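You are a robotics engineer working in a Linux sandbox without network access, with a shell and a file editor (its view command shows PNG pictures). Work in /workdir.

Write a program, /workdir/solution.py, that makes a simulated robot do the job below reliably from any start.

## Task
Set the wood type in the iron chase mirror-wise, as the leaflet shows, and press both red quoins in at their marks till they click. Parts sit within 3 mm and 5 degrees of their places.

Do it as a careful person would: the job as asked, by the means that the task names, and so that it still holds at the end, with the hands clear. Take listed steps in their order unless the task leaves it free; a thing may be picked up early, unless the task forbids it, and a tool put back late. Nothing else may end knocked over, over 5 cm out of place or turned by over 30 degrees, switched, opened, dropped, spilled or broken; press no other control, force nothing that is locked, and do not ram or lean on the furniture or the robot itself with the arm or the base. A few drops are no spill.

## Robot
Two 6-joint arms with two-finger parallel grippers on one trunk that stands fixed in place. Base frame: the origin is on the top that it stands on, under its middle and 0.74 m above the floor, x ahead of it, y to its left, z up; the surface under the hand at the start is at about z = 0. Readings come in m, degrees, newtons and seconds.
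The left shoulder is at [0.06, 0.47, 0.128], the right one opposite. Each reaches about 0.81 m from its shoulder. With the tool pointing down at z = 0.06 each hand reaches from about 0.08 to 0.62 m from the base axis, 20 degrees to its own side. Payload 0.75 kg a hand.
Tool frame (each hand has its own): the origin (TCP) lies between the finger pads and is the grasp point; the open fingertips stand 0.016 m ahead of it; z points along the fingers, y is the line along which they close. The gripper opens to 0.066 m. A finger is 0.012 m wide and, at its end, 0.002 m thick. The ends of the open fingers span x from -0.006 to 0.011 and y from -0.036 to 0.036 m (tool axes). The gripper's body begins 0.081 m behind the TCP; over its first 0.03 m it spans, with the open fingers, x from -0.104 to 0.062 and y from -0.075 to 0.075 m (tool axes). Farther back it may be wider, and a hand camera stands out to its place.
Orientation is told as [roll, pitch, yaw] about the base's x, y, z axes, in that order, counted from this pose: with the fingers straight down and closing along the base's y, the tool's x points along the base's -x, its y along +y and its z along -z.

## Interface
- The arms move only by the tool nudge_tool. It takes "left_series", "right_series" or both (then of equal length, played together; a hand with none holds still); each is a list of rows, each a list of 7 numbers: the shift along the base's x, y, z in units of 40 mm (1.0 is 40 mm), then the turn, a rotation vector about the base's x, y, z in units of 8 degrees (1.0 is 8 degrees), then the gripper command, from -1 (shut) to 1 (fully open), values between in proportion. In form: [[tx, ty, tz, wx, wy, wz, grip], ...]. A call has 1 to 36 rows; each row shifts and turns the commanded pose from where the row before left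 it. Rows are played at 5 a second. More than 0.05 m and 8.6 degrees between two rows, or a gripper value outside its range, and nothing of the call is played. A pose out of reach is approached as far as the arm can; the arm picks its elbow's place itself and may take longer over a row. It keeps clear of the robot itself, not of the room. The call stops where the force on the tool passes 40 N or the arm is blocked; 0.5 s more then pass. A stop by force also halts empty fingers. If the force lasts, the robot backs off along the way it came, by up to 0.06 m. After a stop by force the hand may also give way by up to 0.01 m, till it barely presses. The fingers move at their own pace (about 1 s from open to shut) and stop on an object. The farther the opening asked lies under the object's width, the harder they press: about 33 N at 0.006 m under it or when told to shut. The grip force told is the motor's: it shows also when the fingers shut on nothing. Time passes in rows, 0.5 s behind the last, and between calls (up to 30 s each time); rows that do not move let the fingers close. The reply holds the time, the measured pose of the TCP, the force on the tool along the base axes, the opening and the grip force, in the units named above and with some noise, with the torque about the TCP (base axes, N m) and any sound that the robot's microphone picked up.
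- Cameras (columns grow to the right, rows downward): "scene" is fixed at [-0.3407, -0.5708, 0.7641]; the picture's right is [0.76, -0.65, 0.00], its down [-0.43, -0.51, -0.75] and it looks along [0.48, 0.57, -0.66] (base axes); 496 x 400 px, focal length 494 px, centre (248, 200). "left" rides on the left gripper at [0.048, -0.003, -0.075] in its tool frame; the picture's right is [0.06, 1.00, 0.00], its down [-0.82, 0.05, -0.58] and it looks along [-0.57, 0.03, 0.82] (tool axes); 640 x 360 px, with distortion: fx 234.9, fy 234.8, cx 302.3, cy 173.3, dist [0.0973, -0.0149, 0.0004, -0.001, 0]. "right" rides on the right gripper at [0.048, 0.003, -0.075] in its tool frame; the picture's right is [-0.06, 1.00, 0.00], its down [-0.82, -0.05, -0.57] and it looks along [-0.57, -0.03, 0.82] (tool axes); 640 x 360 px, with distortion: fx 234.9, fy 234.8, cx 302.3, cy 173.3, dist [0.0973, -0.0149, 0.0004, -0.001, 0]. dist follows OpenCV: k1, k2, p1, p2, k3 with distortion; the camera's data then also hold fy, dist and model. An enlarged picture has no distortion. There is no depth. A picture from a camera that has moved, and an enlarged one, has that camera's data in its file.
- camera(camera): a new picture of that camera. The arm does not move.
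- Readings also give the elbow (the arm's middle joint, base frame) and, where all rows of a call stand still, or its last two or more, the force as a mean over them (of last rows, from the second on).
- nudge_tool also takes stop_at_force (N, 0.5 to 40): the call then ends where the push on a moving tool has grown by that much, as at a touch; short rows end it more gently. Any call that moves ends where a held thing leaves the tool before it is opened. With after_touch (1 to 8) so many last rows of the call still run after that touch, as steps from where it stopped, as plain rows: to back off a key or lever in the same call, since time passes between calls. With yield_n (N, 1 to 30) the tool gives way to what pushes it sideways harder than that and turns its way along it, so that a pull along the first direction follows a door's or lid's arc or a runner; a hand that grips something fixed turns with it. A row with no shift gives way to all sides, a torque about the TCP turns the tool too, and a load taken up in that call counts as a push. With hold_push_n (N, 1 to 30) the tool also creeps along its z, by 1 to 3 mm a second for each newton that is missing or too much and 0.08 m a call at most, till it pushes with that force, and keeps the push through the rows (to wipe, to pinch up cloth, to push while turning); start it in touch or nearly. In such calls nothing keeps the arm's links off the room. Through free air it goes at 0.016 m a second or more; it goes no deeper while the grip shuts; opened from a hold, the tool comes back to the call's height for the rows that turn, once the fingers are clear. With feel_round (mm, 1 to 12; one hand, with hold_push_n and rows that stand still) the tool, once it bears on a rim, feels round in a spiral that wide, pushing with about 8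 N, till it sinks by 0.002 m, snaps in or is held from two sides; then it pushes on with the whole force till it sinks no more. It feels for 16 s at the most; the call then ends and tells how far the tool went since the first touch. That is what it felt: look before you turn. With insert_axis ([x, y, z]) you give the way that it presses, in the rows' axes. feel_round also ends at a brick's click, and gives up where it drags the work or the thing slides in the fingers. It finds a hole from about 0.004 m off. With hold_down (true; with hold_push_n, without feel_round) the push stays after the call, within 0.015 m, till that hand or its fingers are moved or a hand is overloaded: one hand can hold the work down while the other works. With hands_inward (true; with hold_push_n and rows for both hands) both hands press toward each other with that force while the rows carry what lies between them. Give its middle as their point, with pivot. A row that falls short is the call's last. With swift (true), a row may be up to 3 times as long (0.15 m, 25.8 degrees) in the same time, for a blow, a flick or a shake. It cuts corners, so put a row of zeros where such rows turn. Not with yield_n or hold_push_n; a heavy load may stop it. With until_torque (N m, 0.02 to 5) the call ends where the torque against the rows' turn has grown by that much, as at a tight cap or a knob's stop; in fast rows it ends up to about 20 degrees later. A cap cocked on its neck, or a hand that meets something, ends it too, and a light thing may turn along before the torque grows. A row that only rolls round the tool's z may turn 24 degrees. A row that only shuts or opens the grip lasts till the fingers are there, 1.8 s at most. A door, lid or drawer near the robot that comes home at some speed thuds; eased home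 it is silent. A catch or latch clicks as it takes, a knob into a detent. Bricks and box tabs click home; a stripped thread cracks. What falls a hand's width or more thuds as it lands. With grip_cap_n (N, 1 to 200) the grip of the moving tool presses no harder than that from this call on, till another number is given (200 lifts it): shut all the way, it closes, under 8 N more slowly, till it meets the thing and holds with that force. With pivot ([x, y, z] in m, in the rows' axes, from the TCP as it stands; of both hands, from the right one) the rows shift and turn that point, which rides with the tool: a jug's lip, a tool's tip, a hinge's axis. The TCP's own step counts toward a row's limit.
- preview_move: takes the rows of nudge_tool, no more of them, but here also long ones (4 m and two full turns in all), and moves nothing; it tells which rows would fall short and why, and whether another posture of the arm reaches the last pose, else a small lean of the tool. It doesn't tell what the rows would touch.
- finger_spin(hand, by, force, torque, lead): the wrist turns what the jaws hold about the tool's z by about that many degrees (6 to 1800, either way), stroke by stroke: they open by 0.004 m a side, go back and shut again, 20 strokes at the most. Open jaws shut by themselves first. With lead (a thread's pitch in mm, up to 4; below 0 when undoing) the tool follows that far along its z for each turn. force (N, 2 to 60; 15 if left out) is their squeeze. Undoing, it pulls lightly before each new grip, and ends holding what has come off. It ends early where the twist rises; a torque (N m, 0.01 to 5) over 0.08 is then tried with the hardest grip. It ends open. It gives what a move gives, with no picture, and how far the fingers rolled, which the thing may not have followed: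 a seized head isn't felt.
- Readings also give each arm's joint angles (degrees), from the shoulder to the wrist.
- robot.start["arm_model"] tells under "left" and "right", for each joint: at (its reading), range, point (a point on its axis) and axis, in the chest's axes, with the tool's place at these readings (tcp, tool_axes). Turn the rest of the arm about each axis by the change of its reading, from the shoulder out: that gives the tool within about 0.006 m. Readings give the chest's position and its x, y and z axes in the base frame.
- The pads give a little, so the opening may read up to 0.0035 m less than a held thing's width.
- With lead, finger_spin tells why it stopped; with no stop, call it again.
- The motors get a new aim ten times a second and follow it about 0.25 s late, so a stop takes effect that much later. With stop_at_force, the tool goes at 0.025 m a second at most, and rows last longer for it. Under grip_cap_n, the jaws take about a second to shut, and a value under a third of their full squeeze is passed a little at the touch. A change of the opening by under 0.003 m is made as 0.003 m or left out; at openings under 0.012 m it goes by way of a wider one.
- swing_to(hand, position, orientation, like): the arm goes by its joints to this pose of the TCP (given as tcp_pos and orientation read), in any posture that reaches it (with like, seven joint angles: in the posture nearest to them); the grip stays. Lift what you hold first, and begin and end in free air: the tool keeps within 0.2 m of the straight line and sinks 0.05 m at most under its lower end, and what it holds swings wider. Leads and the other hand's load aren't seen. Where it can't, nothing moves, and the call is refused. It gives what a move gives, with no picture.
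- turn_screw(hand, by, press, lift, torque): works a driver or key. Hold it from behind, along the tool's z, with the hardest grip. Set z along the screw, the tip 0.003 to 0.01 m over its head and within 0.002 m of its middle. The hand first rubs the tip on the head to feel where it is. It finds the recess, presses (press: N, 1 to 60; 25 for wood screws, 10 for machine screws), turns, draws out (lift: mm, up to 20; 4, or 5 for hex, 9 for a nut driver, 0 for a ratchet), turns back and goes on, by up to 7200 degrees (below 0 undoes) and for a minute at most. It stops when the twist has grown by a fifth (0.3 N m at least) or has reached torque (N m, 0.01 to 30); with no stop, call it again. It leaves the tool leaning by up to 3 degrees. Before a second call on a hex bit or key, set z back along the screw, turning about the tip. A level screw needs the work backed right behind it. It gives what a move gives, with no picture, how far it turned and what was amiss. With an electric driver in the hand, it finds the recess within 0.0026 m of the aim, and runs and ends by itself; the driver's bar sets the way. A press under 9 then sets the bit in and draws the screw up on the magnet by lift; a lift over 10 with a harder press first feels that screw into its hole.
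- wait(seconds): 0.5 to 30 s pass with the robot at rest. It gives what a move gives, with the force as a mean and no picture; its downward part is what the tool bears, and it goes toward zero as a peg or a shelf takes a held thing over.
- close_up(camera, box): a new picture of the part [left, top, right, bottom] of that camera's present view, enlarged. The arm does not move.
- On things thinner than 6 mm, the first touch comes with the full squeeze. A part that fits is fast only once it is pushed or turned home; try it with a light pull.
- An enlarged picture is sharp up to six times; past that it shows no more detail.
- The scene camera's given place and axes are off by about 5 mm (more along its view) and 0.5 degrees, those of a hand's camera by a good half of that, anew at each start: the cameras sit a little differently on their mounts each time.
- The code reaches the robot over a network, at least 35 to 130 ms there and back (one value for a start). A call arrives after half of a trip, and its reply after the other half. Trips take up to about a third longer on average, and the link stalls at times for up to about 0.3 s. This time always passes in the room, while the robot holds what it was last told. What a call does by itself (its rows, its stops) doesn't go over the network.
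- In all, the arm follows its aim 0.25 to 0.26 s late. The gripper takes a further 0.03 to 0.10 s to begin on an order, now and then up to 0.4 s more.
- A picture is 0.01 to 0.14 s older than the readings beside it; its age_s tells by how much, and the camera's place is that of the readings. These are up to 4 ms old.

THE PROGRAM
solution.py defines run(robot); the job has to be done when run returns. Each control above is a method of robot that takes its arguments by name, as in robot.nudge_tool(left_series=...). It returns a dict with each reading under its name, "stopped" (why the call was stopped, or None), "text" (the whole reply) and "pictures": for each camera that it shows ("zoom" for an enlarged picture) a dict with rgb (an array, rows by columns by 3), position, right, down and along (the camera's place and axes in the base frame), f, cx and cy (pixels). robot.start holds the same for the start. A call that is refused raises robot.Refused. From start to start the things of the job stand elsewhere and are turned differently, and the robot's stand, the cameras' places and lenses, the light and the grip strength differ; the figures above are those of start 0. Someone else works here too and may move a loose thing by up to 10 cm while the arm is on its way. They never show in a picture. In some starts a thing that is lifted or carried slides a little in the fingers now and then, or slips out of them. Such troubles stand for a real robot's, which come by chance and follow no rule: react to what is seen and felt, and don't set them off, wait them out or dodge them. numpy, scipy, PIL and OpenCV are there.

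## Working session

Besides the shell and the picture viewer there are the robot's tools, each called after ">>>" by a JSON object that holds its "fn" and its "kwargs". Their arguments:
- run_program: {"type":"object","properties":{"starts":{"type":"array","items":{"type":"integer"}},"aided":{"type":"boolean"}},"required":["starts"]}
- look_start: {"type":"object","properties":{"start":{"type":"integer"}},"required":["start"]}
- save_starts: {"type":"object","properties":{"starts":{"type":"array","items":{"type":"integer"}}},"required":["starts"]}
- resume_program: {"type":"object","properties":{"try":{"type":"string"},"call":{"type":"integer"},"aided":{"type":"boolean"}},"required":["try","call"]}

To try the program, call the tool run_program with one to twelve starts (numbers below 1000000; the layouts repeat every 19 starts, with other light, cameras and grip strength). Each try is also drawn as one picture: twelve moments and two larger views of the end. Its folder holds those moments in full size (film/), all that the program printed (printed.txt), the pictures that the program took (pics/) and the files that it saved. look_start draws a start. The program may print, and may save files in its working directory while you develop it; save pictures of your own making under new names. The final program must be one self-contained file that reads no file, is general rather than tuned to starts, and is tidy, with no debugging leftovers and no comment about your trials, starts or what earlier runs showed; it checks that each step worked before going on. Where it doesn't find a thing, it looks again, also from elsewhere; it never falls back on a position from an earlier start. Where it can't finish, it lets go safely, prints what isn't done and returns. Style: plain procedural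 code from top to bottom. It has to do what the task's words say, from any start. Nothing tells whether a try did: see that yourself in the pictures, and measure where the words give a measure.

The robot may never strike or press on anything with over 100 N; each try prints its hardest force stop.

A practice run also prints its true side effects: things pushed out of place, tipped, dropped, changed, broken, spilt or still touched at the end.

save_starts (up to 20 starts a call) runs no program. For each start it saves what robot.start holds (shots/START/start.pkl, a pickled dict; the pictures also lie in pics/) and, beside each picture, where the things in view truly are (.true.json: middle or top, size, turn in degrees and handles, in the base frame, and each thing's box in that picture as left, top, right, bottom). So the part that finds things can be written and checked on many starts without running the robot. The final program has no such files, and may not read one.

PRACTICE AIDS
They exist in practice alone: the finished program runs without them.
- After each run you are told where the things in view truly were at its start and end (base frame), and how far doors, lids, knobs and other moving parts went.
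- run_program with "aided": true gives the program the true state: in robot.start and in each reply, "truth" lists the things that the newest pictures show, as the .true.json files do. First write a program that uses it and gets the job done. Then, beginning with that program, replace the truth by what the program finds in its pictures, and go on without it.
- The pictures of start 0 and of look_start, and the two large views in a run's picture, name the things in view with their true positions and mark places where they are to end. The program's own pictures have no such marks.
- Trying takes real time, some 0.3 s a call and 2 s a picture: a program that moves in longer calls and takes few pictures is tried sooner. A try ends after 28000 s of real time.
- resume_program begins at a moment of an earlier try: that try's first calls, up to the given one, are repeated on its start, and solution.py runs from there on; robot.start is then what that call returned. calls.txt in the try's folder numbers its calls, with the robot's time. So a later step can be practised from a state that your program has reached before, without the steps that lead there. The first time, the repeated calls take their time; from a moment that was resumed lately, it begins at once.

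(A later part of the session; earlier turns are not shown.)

```bash
cd /workdir && ls && ls runs | tail -5 && wc -l src/*.py dev/*.py | tail -50 && cat dev/build.sh dev/t4.py dev/dbg.py
```

```text
__pycache__
dev
pics
runs
shots
solution.py
src
start0
view
014_start15
015_start0
015_start1
016_start0
016_start1
    73 src/a_head.py
   205 src/b_arm.py
   232 src/c_see.py
   157 src/d_chase.py
   271 src/e_parts.py
   232 src/f_plan.py
   237 src/g_hand.py
   122 src/h_run.py
    19 dev/an1.py
    27 dev/an2.py
     7 dev/an3.py
     9 dev/an4.py
    23 dev/band.py
    23 dev/band2.py
    37 dev/bundle.py
    78 dev/bundle2.py
    36 dev/chasefit.py
    25 dev/cov.py
    39 dev/cov2.py
    14 dev/d14.py
    38 dev/dbg.py
    11 dev/e1.py
     8 dev/f1.py
    22 dev/finger.py
    37 dev/finger2.py
    33 dev/g1.py
    79 dev/g2.py
    34 dev/g3.py
    47 dev/g4.py
    14 dev/grid.py
    56 dev/hooks.py
    46 dev/kinfit.py
    25 dev/l1.py
    95 dev/lib0.py
    16 dev/m1.py
    15 dev/mont.py
   623 dev/old13.py
    20 dev/p1.py
    21 dev/p2.py
  1529 dev/sol.py
    29 dev/stiff.py
    18 dev/t1.py
    43 dev/t2.py
    29 dev/t3.py
     5 dev/t4.py
   138 dev/vis.py
  4897 total
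#!/bin/bash
# build.sh [tail file]: joins the sources; with a tail file the result is a development build
cd /workdir; cat src/[a-y]_*.py > dev/sol.py
if [ -n "$1" ]; then cat dev/sol.py $1 > solution.py; else cp dev/sol.py solution.py; fi
python3 -m py_compile solution.py


import sys; sys.path.insert(0,'/workdir/dev')
import hooks, dbg
dbg.attach(globals())
"""Development logging: wraps run() and gives note/trace/tell."""
import hooks,numpy as np,cv2,types,pickle,time,os,traceback,builtins
def attach(G,replay=None):
    S=types.SimpleNamespace(**G);DEG=G['DEG'];st=types.SimpleNamespace(robot=None,t0=time.time(),f=None,job=None)
    def log(*a):
        print('[%d]'%st.robot.n,*a,file=st.f or None,flush=True)
    def six(T): return ' '.join('%.1f'%v for v in G['untwist'](T)/(1,1,1,DEG,DEG,DEG))
    def note(what,part,found,view,extra=None):
        s='%s %s share %.2f n %d strain %.1f'%(what,found.kind.name if hasattr(found,'kind') else '',found.share,len(found.marks),found.strain)
        if hasattr(found,'lead'): s+=' lead %.0f'%found.lead
        if what=='grip': s+=' | moved '+six(G['inv'](view.hand)@found.pose@view.arm.load.grip)+' | grip '+six(G['inv'](found.pose)@view.hand)+' w %.1f'%view.arm.width
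        elif what=='chase': s+=' | '+six(G['inv'](st.job.chase)@found.pose)
        elif extra is not None: s+=' | '+six(extra)
        else: s+=' | '+six(found.pose)
        log('   ',s)
        if st.f:
            os.makedirs('fit',exist_ok=True);cv2.imwrite('fit/%04d_%s.jpg'%(st.robot.n,what),hooks.draw(S,view,found,mask=False)[:,:,::-1])
    def trace(what,T,arm=None):
        r=st.robot.last;log('   ',what,six(T),*([r.get(arm.name+'_wrist_force'),[l for l in r['text'].split('\n') if 'click' in l or 'sound' in l or 'hear' in l]] if arm else []))
    def tell(part,step):
        log(part.kind.name,six(part.pose),step.arm.name,'cost %.1f'%step.cost,'grip',six(step.grip),'' if step.rest is None else 'via '+six(step.rest.pose),'t %.0f'%(time.time()-st.t0))
    def pr(*a):
        builtins.print('[%d]'%st.robot.n,*a)
        if st.f: log('!!',*a)
    G.update(note=note,trace=trace,tell=tell,print=pr)
    gb=G['get_bearings']
    def get_bearings(job):
        st.job=job;gb(job)
        log('chase',six(job.chase),[np.round(a.offset/DEG,1) for a in job.arms],len(job.sightings))
        log([(p.kind.name.replace('letter ',''),*np.round(p.pose[:2,3]).astype(int).tolist()) for p in job.parts])
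    G['get_bearings']=get_bearings
    run0=G['run']
    def run(robot):
        if replay: st.robot=robot
        else: st.robot=hooks.Recorder(robot);st.f=open('dbg.txt','w')
        run0(st.robot)
    G['run']=run
    return st
```

```bash
cd /workdir && cat src/a_head.py src/b_arm.py
```

```text
"""Sets the wood type in the chase and locks it with the two quoins.

Lengths are in mm, angles in radians, poses are 4 x 4 matrices in the base frame.
The hand's frame lies between the fingertips: x toward its camera, y along the jaws, z up the fingers.
A part's frame lies in the middle of its foot: y along the side that is gripped, z up.
The chase's frame lies in the middle of its floor: x toward the far wall, y to the left.
"""
from types import SimpleNamespace as Record

import cv2
import numpy as np
from scipy.spatial.transform import Rotation

DEG = np.pi / 180
X, Y, Z = np.eye(3)


class Trouble(Exception):
    """A step did not work."""


# ---------------------------------------------------------------- poses

def shift(x=0.0, y=0.0, z=0.0):
    T = np.eye(4)
    T[:3, 3] = x, y, z
    return T


def turn(vector):
    T = np.eye(4)
    T[:3, :3] = cv2.Rodrigues(np.asarray(vector, float))[0]
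    return T


def twist(step):
    return shift(*step[:3]) @ turn(step[3:])


def untwist(T):
    return np.r_[T[:3, 3], Rotation.from_matrix(T[:3, :3]).as_rotvec()]


def inv(T):
    return np.linalg.inv(T)


def apply(T, points):
    return np.asarray(points) @ T[:3, :3].T + T[:3, 3]


def heading(T):
    """The turn of a pose about the vertical."""
    return np.arctan2(-T[0, 1], T[1, 1])


def apart(A, B):
    """The distance and the angle between two poses."""
    step = untwist(inv(A) @ B)
    return np.linalg.norm(step[:3]), np.linalg.norm(step[3:])


def sigmas(x, y, z, roll, pitch, yaw):
    """How far a pose may be off, given in mm and degrees, as columns of twists."""
    return np.diag([x, y, z, roll * DEG, pitch * DEG, yaw * DEG])


def carried(T, spread):
    """The twists of one frame as those of another, in which it has the pose T."""
    spin = T[:3, :3] @ spread[3:]
    return np.r_[T[:3, :3] @ spread[:3] + np.cross(T[:3, 3], spin.T).T, spin]


# ---------------------------------------------------------------- the arms

LINKS = ((0, 0, 0), (0, 0, 0), (59.55, 0, 300), (0, 0, 300), (0, 0, 0), (0, 0, 0))
AXES = (Z, Y, Y, Z, Y, Z)
PALM = 199.8                                            # from the wrist to the TCP
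TIPS = shift(3.67, 0, 16.35) @ turn(np.pi * X)          # the hand's frame in the tool's
LOWEST = np.array([-172, -100, 28, -172, 8, -172]) * DEG
HIGHEST = np.array([172, 67, 174, 172, 123, 172]) * DEG
STIFFNESS = np.array([43, 265, 227, 78, 37, 10.4]) * 1000       # N mm a radian
OPEN = 66.0

# What keeps a joint off its aim, as first guesses that every move improves: an error in the
# tracked aim (6), friction (6), sag of shoulder and elbow, shoulder friction that grows with load.
LAG = np.r_[np.zeros(6), 0.16, 0.5, 0.38, 0.12, 0.18, 0.17, 0.183, 0.115, 0.088]
LAG_DOUBT = np.r_[8, 8, 8, 1.5, 1.5, 1.5, 0.05, 0.2, 0.1, 0.04, 0.05, 0.05, 0.02, 0.03, 0.02] ** 2
AIM_LOST = np.r_[LAG_DOUBT[:6], np.zeros(9)]
LAG_DRIFT = np.r_[0.15, 0.15, 0.2, 0.02, 0.02, 0.02, np.zeros(9)] ** 2
AIM_NOISE = np.r_[0.55, 0.55, 0.55, 0.14, 0.14, 0.14] ** 2


def joint_frames(arm, q):
    frames = [shift(*arm.shoulder)]
    for link, axis, angle in zip(LINKS, AXES, q):
        frames.append(frames[-1] @ shift(*link) @ turn(axis * angle))
    return frames[1:]


def tool_at(arm, q):
    return joint_frames(arm, q)[-1] @ shift(z=PALM)


def jacobian(arm, q):
    frames = joint_frames(arm, q)
    axes = np.array([T[:3, :3] @ axis for T, axis in zip(frames, AXES)])
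    levers = apply(frames[-1], PALM * Z) - np.array([T[:3, 3] for T in frames])
    return np.r_[np.cross(axes, levers).T, axes.T]


def joints_for(arm, tool):
    """The joint angles that put the tool there, or as near as the arm reaches."""
    wrist = apply(tool, -PALM * Z) - arm.shoulder
    upper, fore = np.linalg.norm(LINKS[2]), np.linalg.norm(LINKS[3])
    kink = np.arctan2(LINKS[2][0], LINKS[2][2])
    bend = np.arccos(np.clip((wrist @ wrist - upper ** 2 - fore ** 2) / (2 * upper * fore), -1, 1))
    waist = np.arctan2(wrist[1], wrist[0])
    lean = (np.arctan2(np.hypot(*wrist[:2]), wrist[2]) - kink
            - np.arctan2(fore * np.sin(bend), upper + fore * np.cos(bend)))
    R = (turn(Z * waist) @ turn(Y * (lean + bend + kink))).T @ tool
    return np.array([waist, lean, bend + kink, np.arctan2(R[1, 2], R[0, 2]),
                     np.arccos(np.clip(R[2, 2], -1, 1)), np.arctan2(R[2, 1], -R[2, 0])])


def hand_at(arm, q):
    """Where the hand truly is when the joints read q."""
    return tool_at(arm, q + arm.offset) @ TIPS


def joints_to(arm, hand):
    """What the joints read when the hand truly is there."""
    return joints_for(arm, hand @ inv(TIPS)) - arm.offset


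def within_reach(arm, hand):
    q = joints_to(arm, hand)
    return bool(np.all((q > LOWEST) & (q < HIGHEST)))


def read_tool(arm, reply):
    T = shift(*np.array(reply[arm.name + '_tcp_pos']) * 1000)
    T[:3, :3] = Rotation.from_euler('xyz', reply[arm.name + '_orientation'], degrees=True).as_matrix()
    return T @ turn(np.pi * Y)


def take_readings(arm, reply):
    arm.q = joints_for(arm, read_tool(arm, reply))
    arm.hand = hand_at(arm, arm.q)
    arm.width = reply[arm.name + '_width'] * 1000


def new_arm(robot, name, side):
    arm = Record(robot=robot, name=name, side=side, shoulder=np.array([60, 470 * side, 128.0]),
                 offset=np.zeros(6), lag=LAG.copy(), doubt=np.diag(LAG_DOUBT),
                 opening=OPEN, force=np.zeros(3), heard='', load=None)
    take_readings(arm, robot.start)
    arm.aim = read_tool(arm, robot.start)
    arm.told_mount = inv(arm.aim @ TIPS) @ told_camera(robot.start['pictures'][name])
    arm.mount = arm.told_mount
    return arm


def lag_terms(arm, q, way):
    """Degrees by which each joint rests off its aim, for each unit of the entries of LAG."""
    frames = joint_frames(arm, q)
    outward = frames[0][:3, 0]
    elbow, wrist = ((frames[k][:3, 3] - arm.shoulder) @ outward / 1000 for k in (2, 3))
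    tilt = 0.67 * frames[5][:3, 2] @ outward
    load = 7.36 * elbow + 11.8 * wrist + tilt
    terms = np.zeros((6, len(LAG)))
    terms[:, :6] = np.linalg.inv(jacobian(arm, q)) @ sigmas(1, 1, 1, 1, 1, 1) / DEG
    terms[:, 6:12] = -np.diag(way)
    terms[1, 12], terms[2, 13], terms[1, 14] = load, 11.8 * (wrist - elbow) + tilt, -way[1] * abs(load)
    return terms


def learn_lag(arm, way):
    """After a move through free air: a Kalman step on the joints that were sliding."""
    sliding = np.abs(way) > 0.9
    terms = lag_terms(arm, arm.q, way)[sliding]
    miss = (arm.q - joints_for(arm, arm.aim))[sliding] / DEG - terms @ arm.lag
    arm.doubt += np.diag(LAG_DRIFT)
    scatter = (terms @ arm.doubt @ terms.T + terms[:, :6] * AIM_NOISE @ terms[:, :6].T
               + 0.05 ** 2 * np.eye(len(miss)))
    if miss @ np.linalg.solve(scatter, miss) > 45:
        arm.doubt += np.diag(AIM_LOST) / 4
        return
    gain = arm.doubt @ terms.T @ np.linalg.inv(scatter)
    arm.lag += gain @ miss
    arm.doubt -= gain @ terms @ arm.doubt


def rows_for(arm, aims, longest=1):
    rows = []
    for before, aim in zip([arm.aim] + aims, aims):
        step = np.r_[(aim[:3, 3] - before[:3, 3]) / 40, untwist(aim @ inv(before))[3:] / (8 * DEG)]
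        count = max(1, int(np.ceil(max(np.linalg.norm(step[:3]), np.linalg.norm(step[3:])) / longest)))
        rows += [[float(v) for v in (*step / count, 2 * arm.opening / OPEN - 1)]] * count
    return rows


def play(arm, aims):
    """Sends the tool's aim through these poses."""
    rows = rows_for(arm, aims)
    arm.aim = aims[-1]
    for first in range(0, len(rows), 36):
        reply = arm.robot.nudge_tool(**{arm.name + '_series': rows[first:first + 36]})
        take_readings(arm, reply)
        arm.heard += reply['text']
        if reply['stopped'] or 'out of reach' in reply['text']:
            arm.aim, arm.force = read_tool(arm, reply), np.zeros(3)
            arm.doubt += np.diag(AIM_LOST)
            raise Trouble('the %s arm was stopped: %s' % (arm.name, reply['stopped'] or 'out of reach'))


def path(arm, start, goal, speed, effort=0):
    """Joint readings, one a row, on a way that runs evenly in radius, bearing and height."""
    first, last = joints_to(arm, start), joints_to(arm, goal)
    ends = np.array([T[:3, 3] - arm.shoulder for T in (start, goal)])
    polar = np.c_[np.hypot(ends[:, 0], ends[:, 1]), np.arctan2(ends[:, 1], ends[:, 0]), ends[:, 2]]
    length = max(np.linalg.norm(ends[1] - ends[0]), 220 * apart(start, goal)[1], 220 * abs(last[5] - first[5]))
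    steps = []
    for t in np.linspace(0, 1, int(max(length / (0.2 * speed), min(effort, 5))) + 2)[1:]:
        radius, bearing, height = polar[0] + t * (polar[1] - polar[0])
        hand = hand_at(arm, first + t * (last - first))
        hand[:3, 3] = arm.shoulder + (radius * np.cos(bearing), radius * np.sin(bearing), height)
        steps.append(joints_to(arm, hand))
    return steps


def give(arm, q, force):
    """How far the joints' aims must lie beyond q for the fingertips to press with this force."""
    lever = (tool_at(arm, q) @ TIPS - tool_at(arm, q))[:3, 3]
    return jacobian(arm, q).T @ np.r_[force, np.cross(lever, force)] / STIFFNESS


def move(arm, goal, speed=150, force=None):
    """Moves the hand there, leading each joint by its friction and sag.

    With a force (N, base axes), the hand is expected to touch something and presses on it so hard.
    """
    if not within_reach(arm, goal):
        raise Trouble('a place is out of the reach of the %s arm' % arm.name)
    touching = force is not None
    force = np.array(force if touching else (0, 0, 0), float)
    steps = [arm.q] + path(arm, arm.hand, goal, speed, np.linalg.norm(force - arm.force))
    steps = np.array([q + give(arm, q, f) for q, f in zip(steps, np.linspace(arm.force, force, len(steps)))])
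    ways = np.tanh(np.diff(steps, axis=0) * min(len(steps) - 1, 4) / (0.08 * DEG))
    way = ways[-1]
    rows = [(steps[0], ways[0])] + list(zip(steps[1:], ways)) + [(steps[-1], way)] * 2
    aims = [tool_at(arm, q - lag_terms(arm, q, w) @ arm.lag * DEG) for q, w in rows]
    eased = tool_at(arm, steps[-1] - lag_terms(arm, steps[-1], way * (1, 0, 0, 1, 1, 1)) @ arm.lag * DEG)
    arm.force = force
    play(arm, aims + [aims[-1] if touching else eased])
    if not touching:
        arm.aim = aims[-1]
        learn_lag(arm, way)
        arm.aim = shift(*eased[:3, 3] + arm.lag[:3]) @ turn(arm.lag[3:6] * DEG) @ shift(*-eased[:3, 3]) @ eased
        arm.lag[:6] = 0


def settle(arm, goal, within=1.2, speed=60):
    """Moves there through free air, and again while the readings lie too far off."""
    for _ in range(4):
        move(arm, goal, speed)
        distance, angle = apart(arm.hand, goal)
        if distance < within and angle < 0.45 * within * DEG:
            return
    if distance > 4:
        raise Trouble('something is in the way of the %s hand' % arm.name)


def set_jaws(arm, opening):
    arm.opening = min(opening, OPEN)
    play(arm, [arm.aim])
```

```bash
cd /workdir && cat src/c_see.py src/d_chase.py
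```

```text
# ---------------------------------------------------------------- pictures

# One finger of the shut hand: a pointed prism, and the bow behind it.
FINGER = ([(4.97, 0, 0), (4.97, 1.94, 0), (-4.97, 0, 0), (-4.97, 1.94, 0),
           (16.8, 6, 60), (16.8, 28.9, 60), (-31.9, 7.6, 75), (-31.9, 35.7, 75)],
          [(16, 5.5, 54), (16, 24, 54), (26, 7, 61), (26, 24, 61), (27, 8, 74), (27, 24, 74),
           (18, 8, 84), (18, 30, 84), (-30, 8, 80), (-30, 30, 80)])
FINGER_EDGES = np.array([[(4.97, 1.84, 0), (13.1, 20.46, 41.35)], [(-4.97, -0.1, 0), (-28.77, 6.6, 66.35)],
                         [(4.97, -0.1, 0), (-4.97, -0.1, 0)]])


def told_camera(picture):
    T = shift(*np.array(picture['position']) * 1000)
    T[:3, :3] = Rotation.from_matrix(np.array([picture[k] for k in ('right', 'down', 'along')]).T).as_matrix()
    return T


def project(view, points):
    """Pixels of points that are given in the camera's frame."""
    depth = np.maximum(points[..., 2], 1.0)
    x, y = points[..., 0] / depth, points[..., 1] / depth
    k1, k2, p1, p2 = view.dist[:4]
    r = np.minimum(x * x + y * y, 4.0)
    swell = 1 + k1 * r + k2 * r * r
    x, y = x * swell + 2 * p1 * x * y + p2 * (r + 2 * x * x), y * swell + p1 * (r + 2 * y * y) + 2 * p2 * x * y
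    return np.stack([x, y], -1) * view.focal + view.centre


def finger_mask(view, arm):
    mask = np.zeros(view.rgb.shape[:2], np.uint8)
    margin = int(1.6 * view.focal[0] / 100) + 1
    for side in (1, -1):
        for hull in FINGER:
            corners = (np.array(hull) + Y * arm.width / 2) * (1, side, 1)
            lines = corners[:, None] + np.linspace(0, 1, 12)[:, None, None, None] * (corners - corners[:, None])
            pixels = project(view, apply(inv(arm.mount), lines.reshape(-1, 3)))
            cv2.fillConvexPoly(mask, cv2.convexHull(pixels.clip(-5000, 5000).astype(np.int32)), 1)
    return cv2.dilate(mask, cv2.getStructuringElement(cv2.MORPH_ELLIPSE, (2 * margin + 1,) * 2)) > 0


def look(arm, around=None):
    """A picture from the hand's camera, enlarged round these points if any are given."""
    if around is None:
        picture = arm.robot.camera(camera=arm.name)['pictures'][arm.name]
    else:
        pixels = project(arm.lens, apply(inv(arm.hand @ arm.mount), around))
        size = np.array(arm.lens.rgb.shape[1::-1])
        half = size / 2 * np.clip((np.ptp(pixels, axis=0) / size).max(), 1 / 6, 1)
        middle = np.clip((pixels.min(0) + pixels.max(0)) / 2, half, size - half)
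        box = [float(v) for v in (*middle - half, *middle + half)]
        picture = arm.robot.close_up(camera=arm.name, box=box)['pictures']['zoom']
    view = Record(rgb=picture['rgb'], dist=picture.get('dist', (0, 0, 0, 0)),
                  focal=np.array([picture['f'], picture.get('fy', picture['f'])]),
                  centre=np.array([picture['cx'], picture['cy']]) - 0.5, arm=arm)
    view.q = joints_for(arm, told_camera(picture) @ inv(arm.told_mount) @ inv(TIPS))
    view.hand = hand_at(arm, view.q)
    view.camera = view.hand @ arm.mount
    view.smooth = cv2.GaussianBlur(view.rgb.astype(np.float32), (0, 0), 0.7)
    view.covered = finger_mask(view, arm)
    if around is None:
        arm.lens = view
    return view


# ---------------------------------------------------------------- edge models
# A model has a bevel, solids (convex, as planes) that hide things, and marks: points on its edges,
# each with the edge's direction and the normals of the two faces that meet there.

def rect(x0, x1, y0, y1):
    return [(x0, y0), (x1, y0), (x1, y1), (x0, y1)]


def moved(T, solid):
    normals = solid[:, :3] @ T[:3, :3].T
    return np.c_[normals, solid[:, 3] + normals @ T[:3, 3]]


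def prism(outline, low, high, T=np.eye(4)):
    """A solid from an anticlockwise outline, with its upper, lower and upright edges."""
    outline = np.array(outline, float)
    side = np.roll(outline, -1, 0) - outline
    normals = np.c_[side[:, 1], -side[:, 0], 0 * side[:, 0]] / np.linalg.norm(side, axis=1)[:, None]
    foot, top = (np.c_[outline, np.full(len(outline), z)] for z in (low, high))
    up = np.tile(Z, (len(outline), 1))
    solid = np.r_[np.c_[normals, (normals * foot).sum(1)], [(0, 0, 1, high), (0, 0, -1, -low)]]
    edges = np.array([np.stack([top, np.roll(top, -1, 0), normals, up], 1),
                      np.stack([foot, np.roll(foot, -1, 0), normals, -up], 1),
                      np.stack([foot, top, normals, np.roll(normals, 1, 0)], 1)]) @ T[:3, :3].T
    edges[:, :, :2] += T[:3, 3]
    return moved(T, solid), edges


def marks_on(edges, step):
    marks = []
    for start, end, one, other in edges:
        length = np.linalg.norm(end - start)
        count = max(1, round(length / step))
        marks += [(start + (k + 0.5) / count * (end - start), (end - start) / length, one, other)
                  for k in range(count)]
    return np.array(marks)


def hidden(points, eye, solids):
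    result = np.zeros(len(points), bool)
    for solid in solids:
        here = points @ solid[:, :3].T - solid[:, 3] + 0.1
        there = solid[:, :3] @ eye - solid[:, 3] + 0.1
        crossing = here / np.where(here == there, 1, here - there)
        enters = np.where((here > 0) & (there <= 0), crossing, 0).max(1)
        leaves = np.where((here <= 0) & (there > 0), crossing, 1).min(1)
        result |= (enters < leaves) & ~((here > 0) & (there > 0)).any(1)
    return result


def in_sight(view, points):
    """Which points (base frame) fall into the picture, clear of the fingers."""
    local = apply(inv(view.camera), points)
    pixels = project(view, local)
    inside = ((local[..., 2] > 20) & (np.hypot(local[..., 0], local[..., 1]) < 1.6 * local[..., 2])
              & (pixels > 3).all(-1) & (pixels < np.array(view.rgb.shape[1::-1]) - 4).all(-1))
    u, v = pixels[inside].astype(int).T
    inside[inside] = ~view.covered[v, u]
    return inside


def visible_marks(view, model, T, others=()):
    """The marks that the view shows, each moved to where the eye sees its bevelled edge."""
    eye = apply(inv(T), view.camera[:3, 3])
    marks = model.marks[in_sight(view, apply(T, model.marks[:, 0]))]
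    toward = (eye - marks[:, 0]) / np.linalg.norm(eye - marks[:, 0], axis=1)[:, None]
    facing = (toward[:, None] * marks[:, 2:]).sum(2)
    shown = ((facing.max(1) > 0.05) & ~hidden(marks[:, 0], eye, model.solids)
             & ~hidden(apply(T, marks[:, 0]), view.camera[:3, 3], others))
    share = np.where(facing.min(1) > 0, 0.5, abs(facing[:, 0]) > abs(facing[:, 1]))[:, None]
    marks[:, 0] -= model.bevel * (share * marks[:, 2] + (1 - share) * marks[:, 3])
    return marks[shown]


def across(view, T, marks):
    """The marks' pixels and the directions across their edges in the picture."""
    local = inv(view.camera) @ T
    pixels = project(view, apply(local, marks[:, 0]))
    along = project(view, apply(local, marks[:, 0] + 0.1 * marks[:, 1])) - pixels
    return pixels, along[:, ::-1] * (1, -1) / (np.linalg.norm(along, axis=1)[:, None] + 1e-9)


def nearby_edges(view, pixels, normals, reach):
    """The four strongest edges across each pixel: how far off they lie, and how sure they are."""
    steps = np.arange(-reach - 1.5, reach + 1.6, 0.5)
    profile = 0
    for aside in (-2, -1, 0, 1, 2):
        at = ((pixels + aside * normals[:, ::-1] * (-1, 1))[:, None] + steps[:, None] * normals[:, None])
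        profile += cv2.remap(view.smooth, at.astype(np.float32), None, cv2.INTER_LINEAR,
                             borderMode=cv2.BORDER_REPLICATE) / 5
    slope = np.linalg.norm(profile[:, 2:] - profile[:, :-2], axis=2) / 3 ** 0.5
    before, here, after = slope[:, :-2], slope[:, 1:-1], slope[:, 2:]
    place = steps[2:-2] + 0.25 * (after - before) / np.maximum(2 * here - after - before, 1e-6)
    power = np.where((here > before) & (here >= after), here / (1 + 0.02 * profile[:, 2:-2].mean(2)), 0)
    best = np.argsort(-power, 1)[:, :4]
    return np.take_along_axis(place, best, 1), np.clip((np.take_along_axis(power, best, 1) - 1) / 3, 0, 1)


def fit(view, model, guess, spread, reaches=(8, 4, 2), others=(), start=None):
    """Lays the model's edges on the picture's, from a guess that may be off by the spread.

    Gives the pose, the share of the visible marks that found an edge, and the number of those.
    """
    z = np.zeros(spread.shape[1]) if start is None else start
    for reach in reaches:
        T = guess @ twist(spread @ z)
        marks = visible_marks(view, model, T, others)
        if len(marks) < 6:
            return Record(pose=T, share=0.0, hits=0.0, strain=0.0, marks=marks)
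        pixels, normals = across(view, T, marks)
        places, power = nearby_edges(view, pixels, normals, reach)

        def drift(pose):
            return ((project(view, apply(inv(view.camera) @ pose, marks[:, 0])) - pixels) * normals).sum(1)

        J = np.stack([drift(T @ twist(0.01 * column)) * 100 for column in spread.T], 1)
        for sigma in np.geomspace(0.6 * reach, max(0.5, 0.15 * reach), 6):
            gaps = places - drift(guess @ twist(spread @ z))[:, None]
            likely = power * np.exp(-0.5 * (gaps / sigma) ** 2)
            weights = likely / (likely.sum(1, keepdims=True) + 0.2) / (4 * sigma ** 2)
            z = z + np.linalg.solve(J.T @ (J * weights.sum(1)[:, None]) + np.eye(len(z)),
                                    J.T @ (weights * gaps).sum(1) - z)
    hit = likely.max(1)
    return Record(pose=guess @ twist(spread @ z), share=hit.mean(), hits=hit.sum(), strain=z @ z,
                  marks=marks, hit=hit)


def edge_maps(image, blur):
    """For eight directions: how near each pixel is to an edge that runs across that direction."""
    image = np.log(cv2.GaussianBlur(image.astype(np.float32), (0, 0), 1.0) + 25)
    slopes = np.array([cv2.Sobel(image, -1, 1, 0), cv2.Sobel(image, -1, 0, 1)]) / 8
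    gx, gy = np.take_along_axis(slopes, (slopes ** 2).sum(0).argmax(2)[None, ..., None], 3)[..., 0]
    power, angle = np.clip((np.hypot(gx, gy) - 0.02) / 0.06, 0, 1), np.arctan2(gy, gx)
    disc = cv2.getStructuringElement(cv2.MORPH_ELLIPSE, (2 * int(blur / 2) + 1,) * 2)
    return np.array([cv2.GaussianBlur(cv2.dilate(power * np.cos(angle - k * np.pi / 8) ** 16, disc), (0, 0), 0.6 * blur)
                     for k in range(8)])


def direction_index(normals):
    return np.round(np.arctan2(normals[..., 1], normals[..., 0]) / np.pi * 8).astype(int) % 8


def search(view, model, guess, spread, blur=6, others=()):
    """Like fit, for a rough guess: tries thousands of poses and fits the most promising ones."""
    marks = visible_marks(view, model, guess, others)
    marks = marks[::max(1, len(marks) // 150)]
    if len(marks) < 6:
        return fit(view, model, guess, spread, others=others)
    maps = np.where(view.covered, 0.15, edge_maps(view.rgb, blur))
    maps = np.pad(maps, ((0, 0), (1, 1), (1, 1)), constant_values=0.15)
    draws = np.random.default_rng(0).normal(size=(4000, spread.shape[1])) * 1.1
    steps = draws @ spread.T
    points = np.einsum('kij,nj->kni', Rotation.from_rotvec(steps[:, 3:]).as_matrix(), marks[:, 0]) + steps[:, None, :3]
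    pixels = project(view, apply(inv(view.camera) @ guess, points)) + 1.5
    u, v = pixels.clip(0, np.array(maps.shape[:0:-1]) - 1).astype(int).transpose(2, 0, 1)
    scores = maps[direction_index(across(view, guess, marks)[1]), v, u].mean(1)
    fits = [fit(view, model, guess, spread, (2 * blur, 8, 4, 2), others, draws[k]) for k in np.argsort(-scores)[:6]]
    return max(fits, key=lambda found: found.hits - 0.3 * len(found.marks) - found.strain)


def from_above(view, box, height, step):
    """The picture laid flat on the level plane at this height, and where it shows that plane."""
    x, y = np.meshgrid(np.arange(box[0], box[1], step), np.arange(box[2], box[3], step))
    points = np.stack([x, y, np.full(x.shape, height)], -1)
    pixels = project(view, apply(inv(view.camera), points)).astype(np.float32)
    return cv2.remap(view.smooth, pixels, None, cv2.INTER_LINEAR), in_sight(view, points)


# ---------------------------------------------------------------- the chase

FLOOR = 10.0                    # its floor above the table
DEPTH, BREADTH, WALL = 61.2, 86.45, 10.0        # half its inside, and the height of its walls
LUG_END, LUG_HEIGHT, MARK = -52.5, 6.7, 45.1


def chase_model():
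    solids = [prism(outline, -1, WALL)[0] for outline in (
        rect(DEPTH, 77.5, -102.65, 102.65), rect(-77.5, -DEPTH - 1.6, -102.65, 102.65),
        rect(-77.5, 77.5, BREADTH, 102.65), rect(-77.5, 77.5, -102.65, -BREADTH))]
    inner = prism(rect(-DEPTH, DEPTH, -BREADTH, BREADTH), 0, WALL)[1]
    inner[:, :, 2] *= -1
    inner[0, 3, :2, 0] -= 1.6
    outer = prism(rect(-77.5, 77.5, -102.65, 102.65), 0, WALL)[1]
    for edges in (inner, outer):
        edges[1, :, 3] = edges[1, :, 2]
    plate, rim = prism(rect(-82.5, 82.5, -120, 120), -FLOOR, 0)
    solids.append(plate)
    edges = [*inner[:2], *outer[:2], *rim[:2]]
    for y in (-71.3, -18.8, 18.8, 71.3):
        lug, corners = prism(rect(-DEPTH, LUG_END, y - 3.8, y + 3.8), 0, LUG_HEIGHT)
        solids.append(lug)
        edges.append(corners[1, :3])
    for y in (-45.35, 45.35):
        edges.append(prism([(-74.1, y + 5.33), (-74.1, y - 5.33), (-64.5, y)], WALL - 1, WALL + 0.1)[1][0])
    return Record(bevel=0, solids=solids, marks=marks_on(np.concatenate(edges), 3))


CHASE = chase_model()
REST = (5, 280, 150)
STATIONS = ((-12, 170, 45), (6, 170, 45), (42, 170, 45), (24, 170, -45), (54, 170, -45), (90, 170, -45),
            (78, 290, -90), (84, 320, -90), (72, 350, 0), (54, 380, -90), (48, 470, -90), (42, 470, -90),
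            (42, 470, 45), (42, 470, 90), (24, 380, 0), (6, 380, 45), (12, 320, 0), (-10, 380, -90))


def upright(x, y, z, yaw):
    return shift(x, y, z) @ turn(Z * yaw)


def station(arm, bearing, radius, height, roll=0):
    """A hand pose in the arm's own terms: degrees toward the middle, distance, height, degrees of roll."""
    angle = -arm.side * bearing * DEG
    return upright(arm.shoulder[0] + radius * np.cos(angle), arm.shoulder[1] + radius * np.sin(angle),
                   height, angle + np.pi + arm.side * roll * DEG)


def calibrate_camera(arm):
    """Finds how the camera sits on the hand, from the outline of the fingers."""
    for bearing in (5, -15, 25):
        move(arm, station(arm, bearing, 280, 150))
        view = look(arm)
        view.covered[:] = False
        edges = [((start + Y * arm.width / 2) * (1, side, 1), (end + Y * arm.width / 2) * (1, side, 1), Z, X)
                 for side in (1, -1) for start, end in FINGER_EDGES]
        fingers = Record(bevel=0, solids=[], marks=marks_on(edges, 0.7))
        found = search(view, fingers, view.hand, carried(arm.mount, sigmas(2.5, 2.5, 3, 0.6, 0.6, 0.6)))
        if found.share > 0.8:
            arm.mount = inv(found.pose) @ view.camera
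            return
    raise Trouble('the %s camera does not show its fingers' % arm.name)


def spot_chase(view):
    """The likeliest pose of the chase in a wide view: a dark frame on a lighter table."""
    box, step = (120, 480, -330, 330), 4
    image, seen = from_above(view, box, FLOOR + WALL, step)
    if seen.sum() < 2000:
        return 0, None
    dark = np.clip(1.4 - 2 * image.mean(2) / np.percentile(image[seen], 65), -0.5, 0.7) * seen
    x, y = np.meshgrid(*[np.arange(-42, 43) * step] * 2)
    best = (0, None)
    for yaw in np.arange(-28, 29, 4) * DEG:
        along, aside = x * np.cos(yaw) + y * np.sin(yaw), y * np.cos(yaw) - x * np.sin(yaw)
        outside = np.maximum(abs(along) - DEPTH, abs(aside) - BREADTH)
        frame = (abs(outside - 8) < 8) * 1.0 - (abs(outside - 44) < 8) * 0.7
        scores = cv2.filter2D(dark, -1, frame, borderType=cv2.BORDER_CONSTANT)
        row, column = np.unravel_index(scores.argmax(), scores.shape)
        if scores.max() > best[0]:
            best = scores.max(), upright(box[0] + column * step, box[2] + row * step, FLOOR, yaw)
    return best


def sight_chase(job, view, guess, doubt):
    """Fits the chase in a view whose own pose may be off by doubt (mm), and learns from that."""
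    spread = carried(inv(guess) @ view.hand, sigmas(1, 1, 1, 0.25, 0.25, 0.25) * doubt)
    found = search(view, CHASE, guess, spread)
    if found.share < 0.6 or len(found.marks) < 250:
        return False
    if not job.sightings:
        job.chase = upright(*found.pose[:2, 3], FLOOR, heading(found.pose))
    job.sightings.append((view.arm, view.q, inv(view.hand) @ found.pose))
    solve_offsets(job)
    return True


def find_chase(job):
    spots = sorted(((*spot_chase(view), view) for view in job.views), key=lambda spot: -spot[0])
    return any(score > 0 and sight_chase(job, view, guess, 9) for score, guess, view in spots[:6])


def solve_offsets(job):
    """The errors of the joint readings and the chase's pose that best explain all sightings of it."""
    def misses(x):
        chase = upright(x[0], x[1], FLOOR, x[2] * DEG)
        result = []
        for arm, q, seen in job.sightings:
            offset = x[3:9] if arm.side > 0 else x[9:]
            hand = tool_at(arm, q + offset * DEG) @ TIPS
            result.append(untwist(inv(hand) @ chase @ inv(seen)) / np.diag(sigmas(0.6, 0.6, 0.6, 0.2, 0.2, 0.2)))
        return np.array(result)

    x = np.r_[job.chase[:2, 3], heading(job.chase) / DEG, job.arms[0].offset / DEG, job.arms[1].offset / DEG]
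    prior = np.diag(np.r_[0, 0, 0, np.full(12, 1 / 1.5 ** 2)])
    for trust in (1e4, 1e2, 12, 12):
        miss = misses(x)
        J = np.stack([(misses(x + 0.01 * unit) - miss).ravel() * 100 for unit in np.eye(len(x))], 1)
        weights = np.repeat(1 / (1 + (miss ** 2).sum(1) / trust), 6)
        x -= np.linalg.solve(J.T @ (J * weights[:, None]) + prior, J.T @ (weights * miss.ravel()) + prior @ x)
    job.chase = upright(x[0], x[1], FLOOR, x[2] * DEG)
    for arm, offset in zip(job.arms, (x[3:9], x[9:])):
        arm.offset = offset * DEG
        arm.hand = hand_at(arm, arm.q)
    for view in job.views:
        view.hand = hand_at(view.arm, view.q)
        view.camera = view.hand @ view.arm.mount


def calibrate_arm(job, arm):
    """Looks at the chase from several sides to learn how the joint readings err."""
    line = job.chase[:3, 3] - arm.shoulder
    distance, bearing = np.hypot(*line[:2]), -arm.side * np.arctan2(line[1], line[0]) / DEG
    count = 0
    for short, aside, height, roll in ((60, 0, 170, 0), (170, 8, 160, -25), (90, -8, 130, 45), (30, 3, 120, 110),
                                       (20, 0, 110, -100), (0, 0, 90, -25), (110, 0, 120, 10), (40, 5, 140, -50)):
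        hand = station(arm, bearing + aside, min(distance - short, 530), height, roll)
        line = hand[:3, 3] - job.chase[:3, 3]
        lean = np.cross(Z, line / np.linalg.norm(line)) * 0.6
        hand[:3, :3] = turn(lean)[:3, :3] @ hand[:3, :3]
        if within_reach(arm, hand):
            move(arm, hand)
            count += sight_chase(job, look(arm), job.chase, 3 if count else 11)
    move(arm, station(arm, *REST))
    if count < 3:
        raise Trouble('the %s camera does not make out the chase' % arm.name)


def survey(arm, aside=0):
    """Wide views that together show the arm's half of the table."""
    views = []
    for bearing, radius, roll in STATIONS:
        move(arm, station(arm, bearing + aside, radius, 180, roll), 200)
        views.append(look(arm))
    move(arm, station(arm, *REST))
    return views
```

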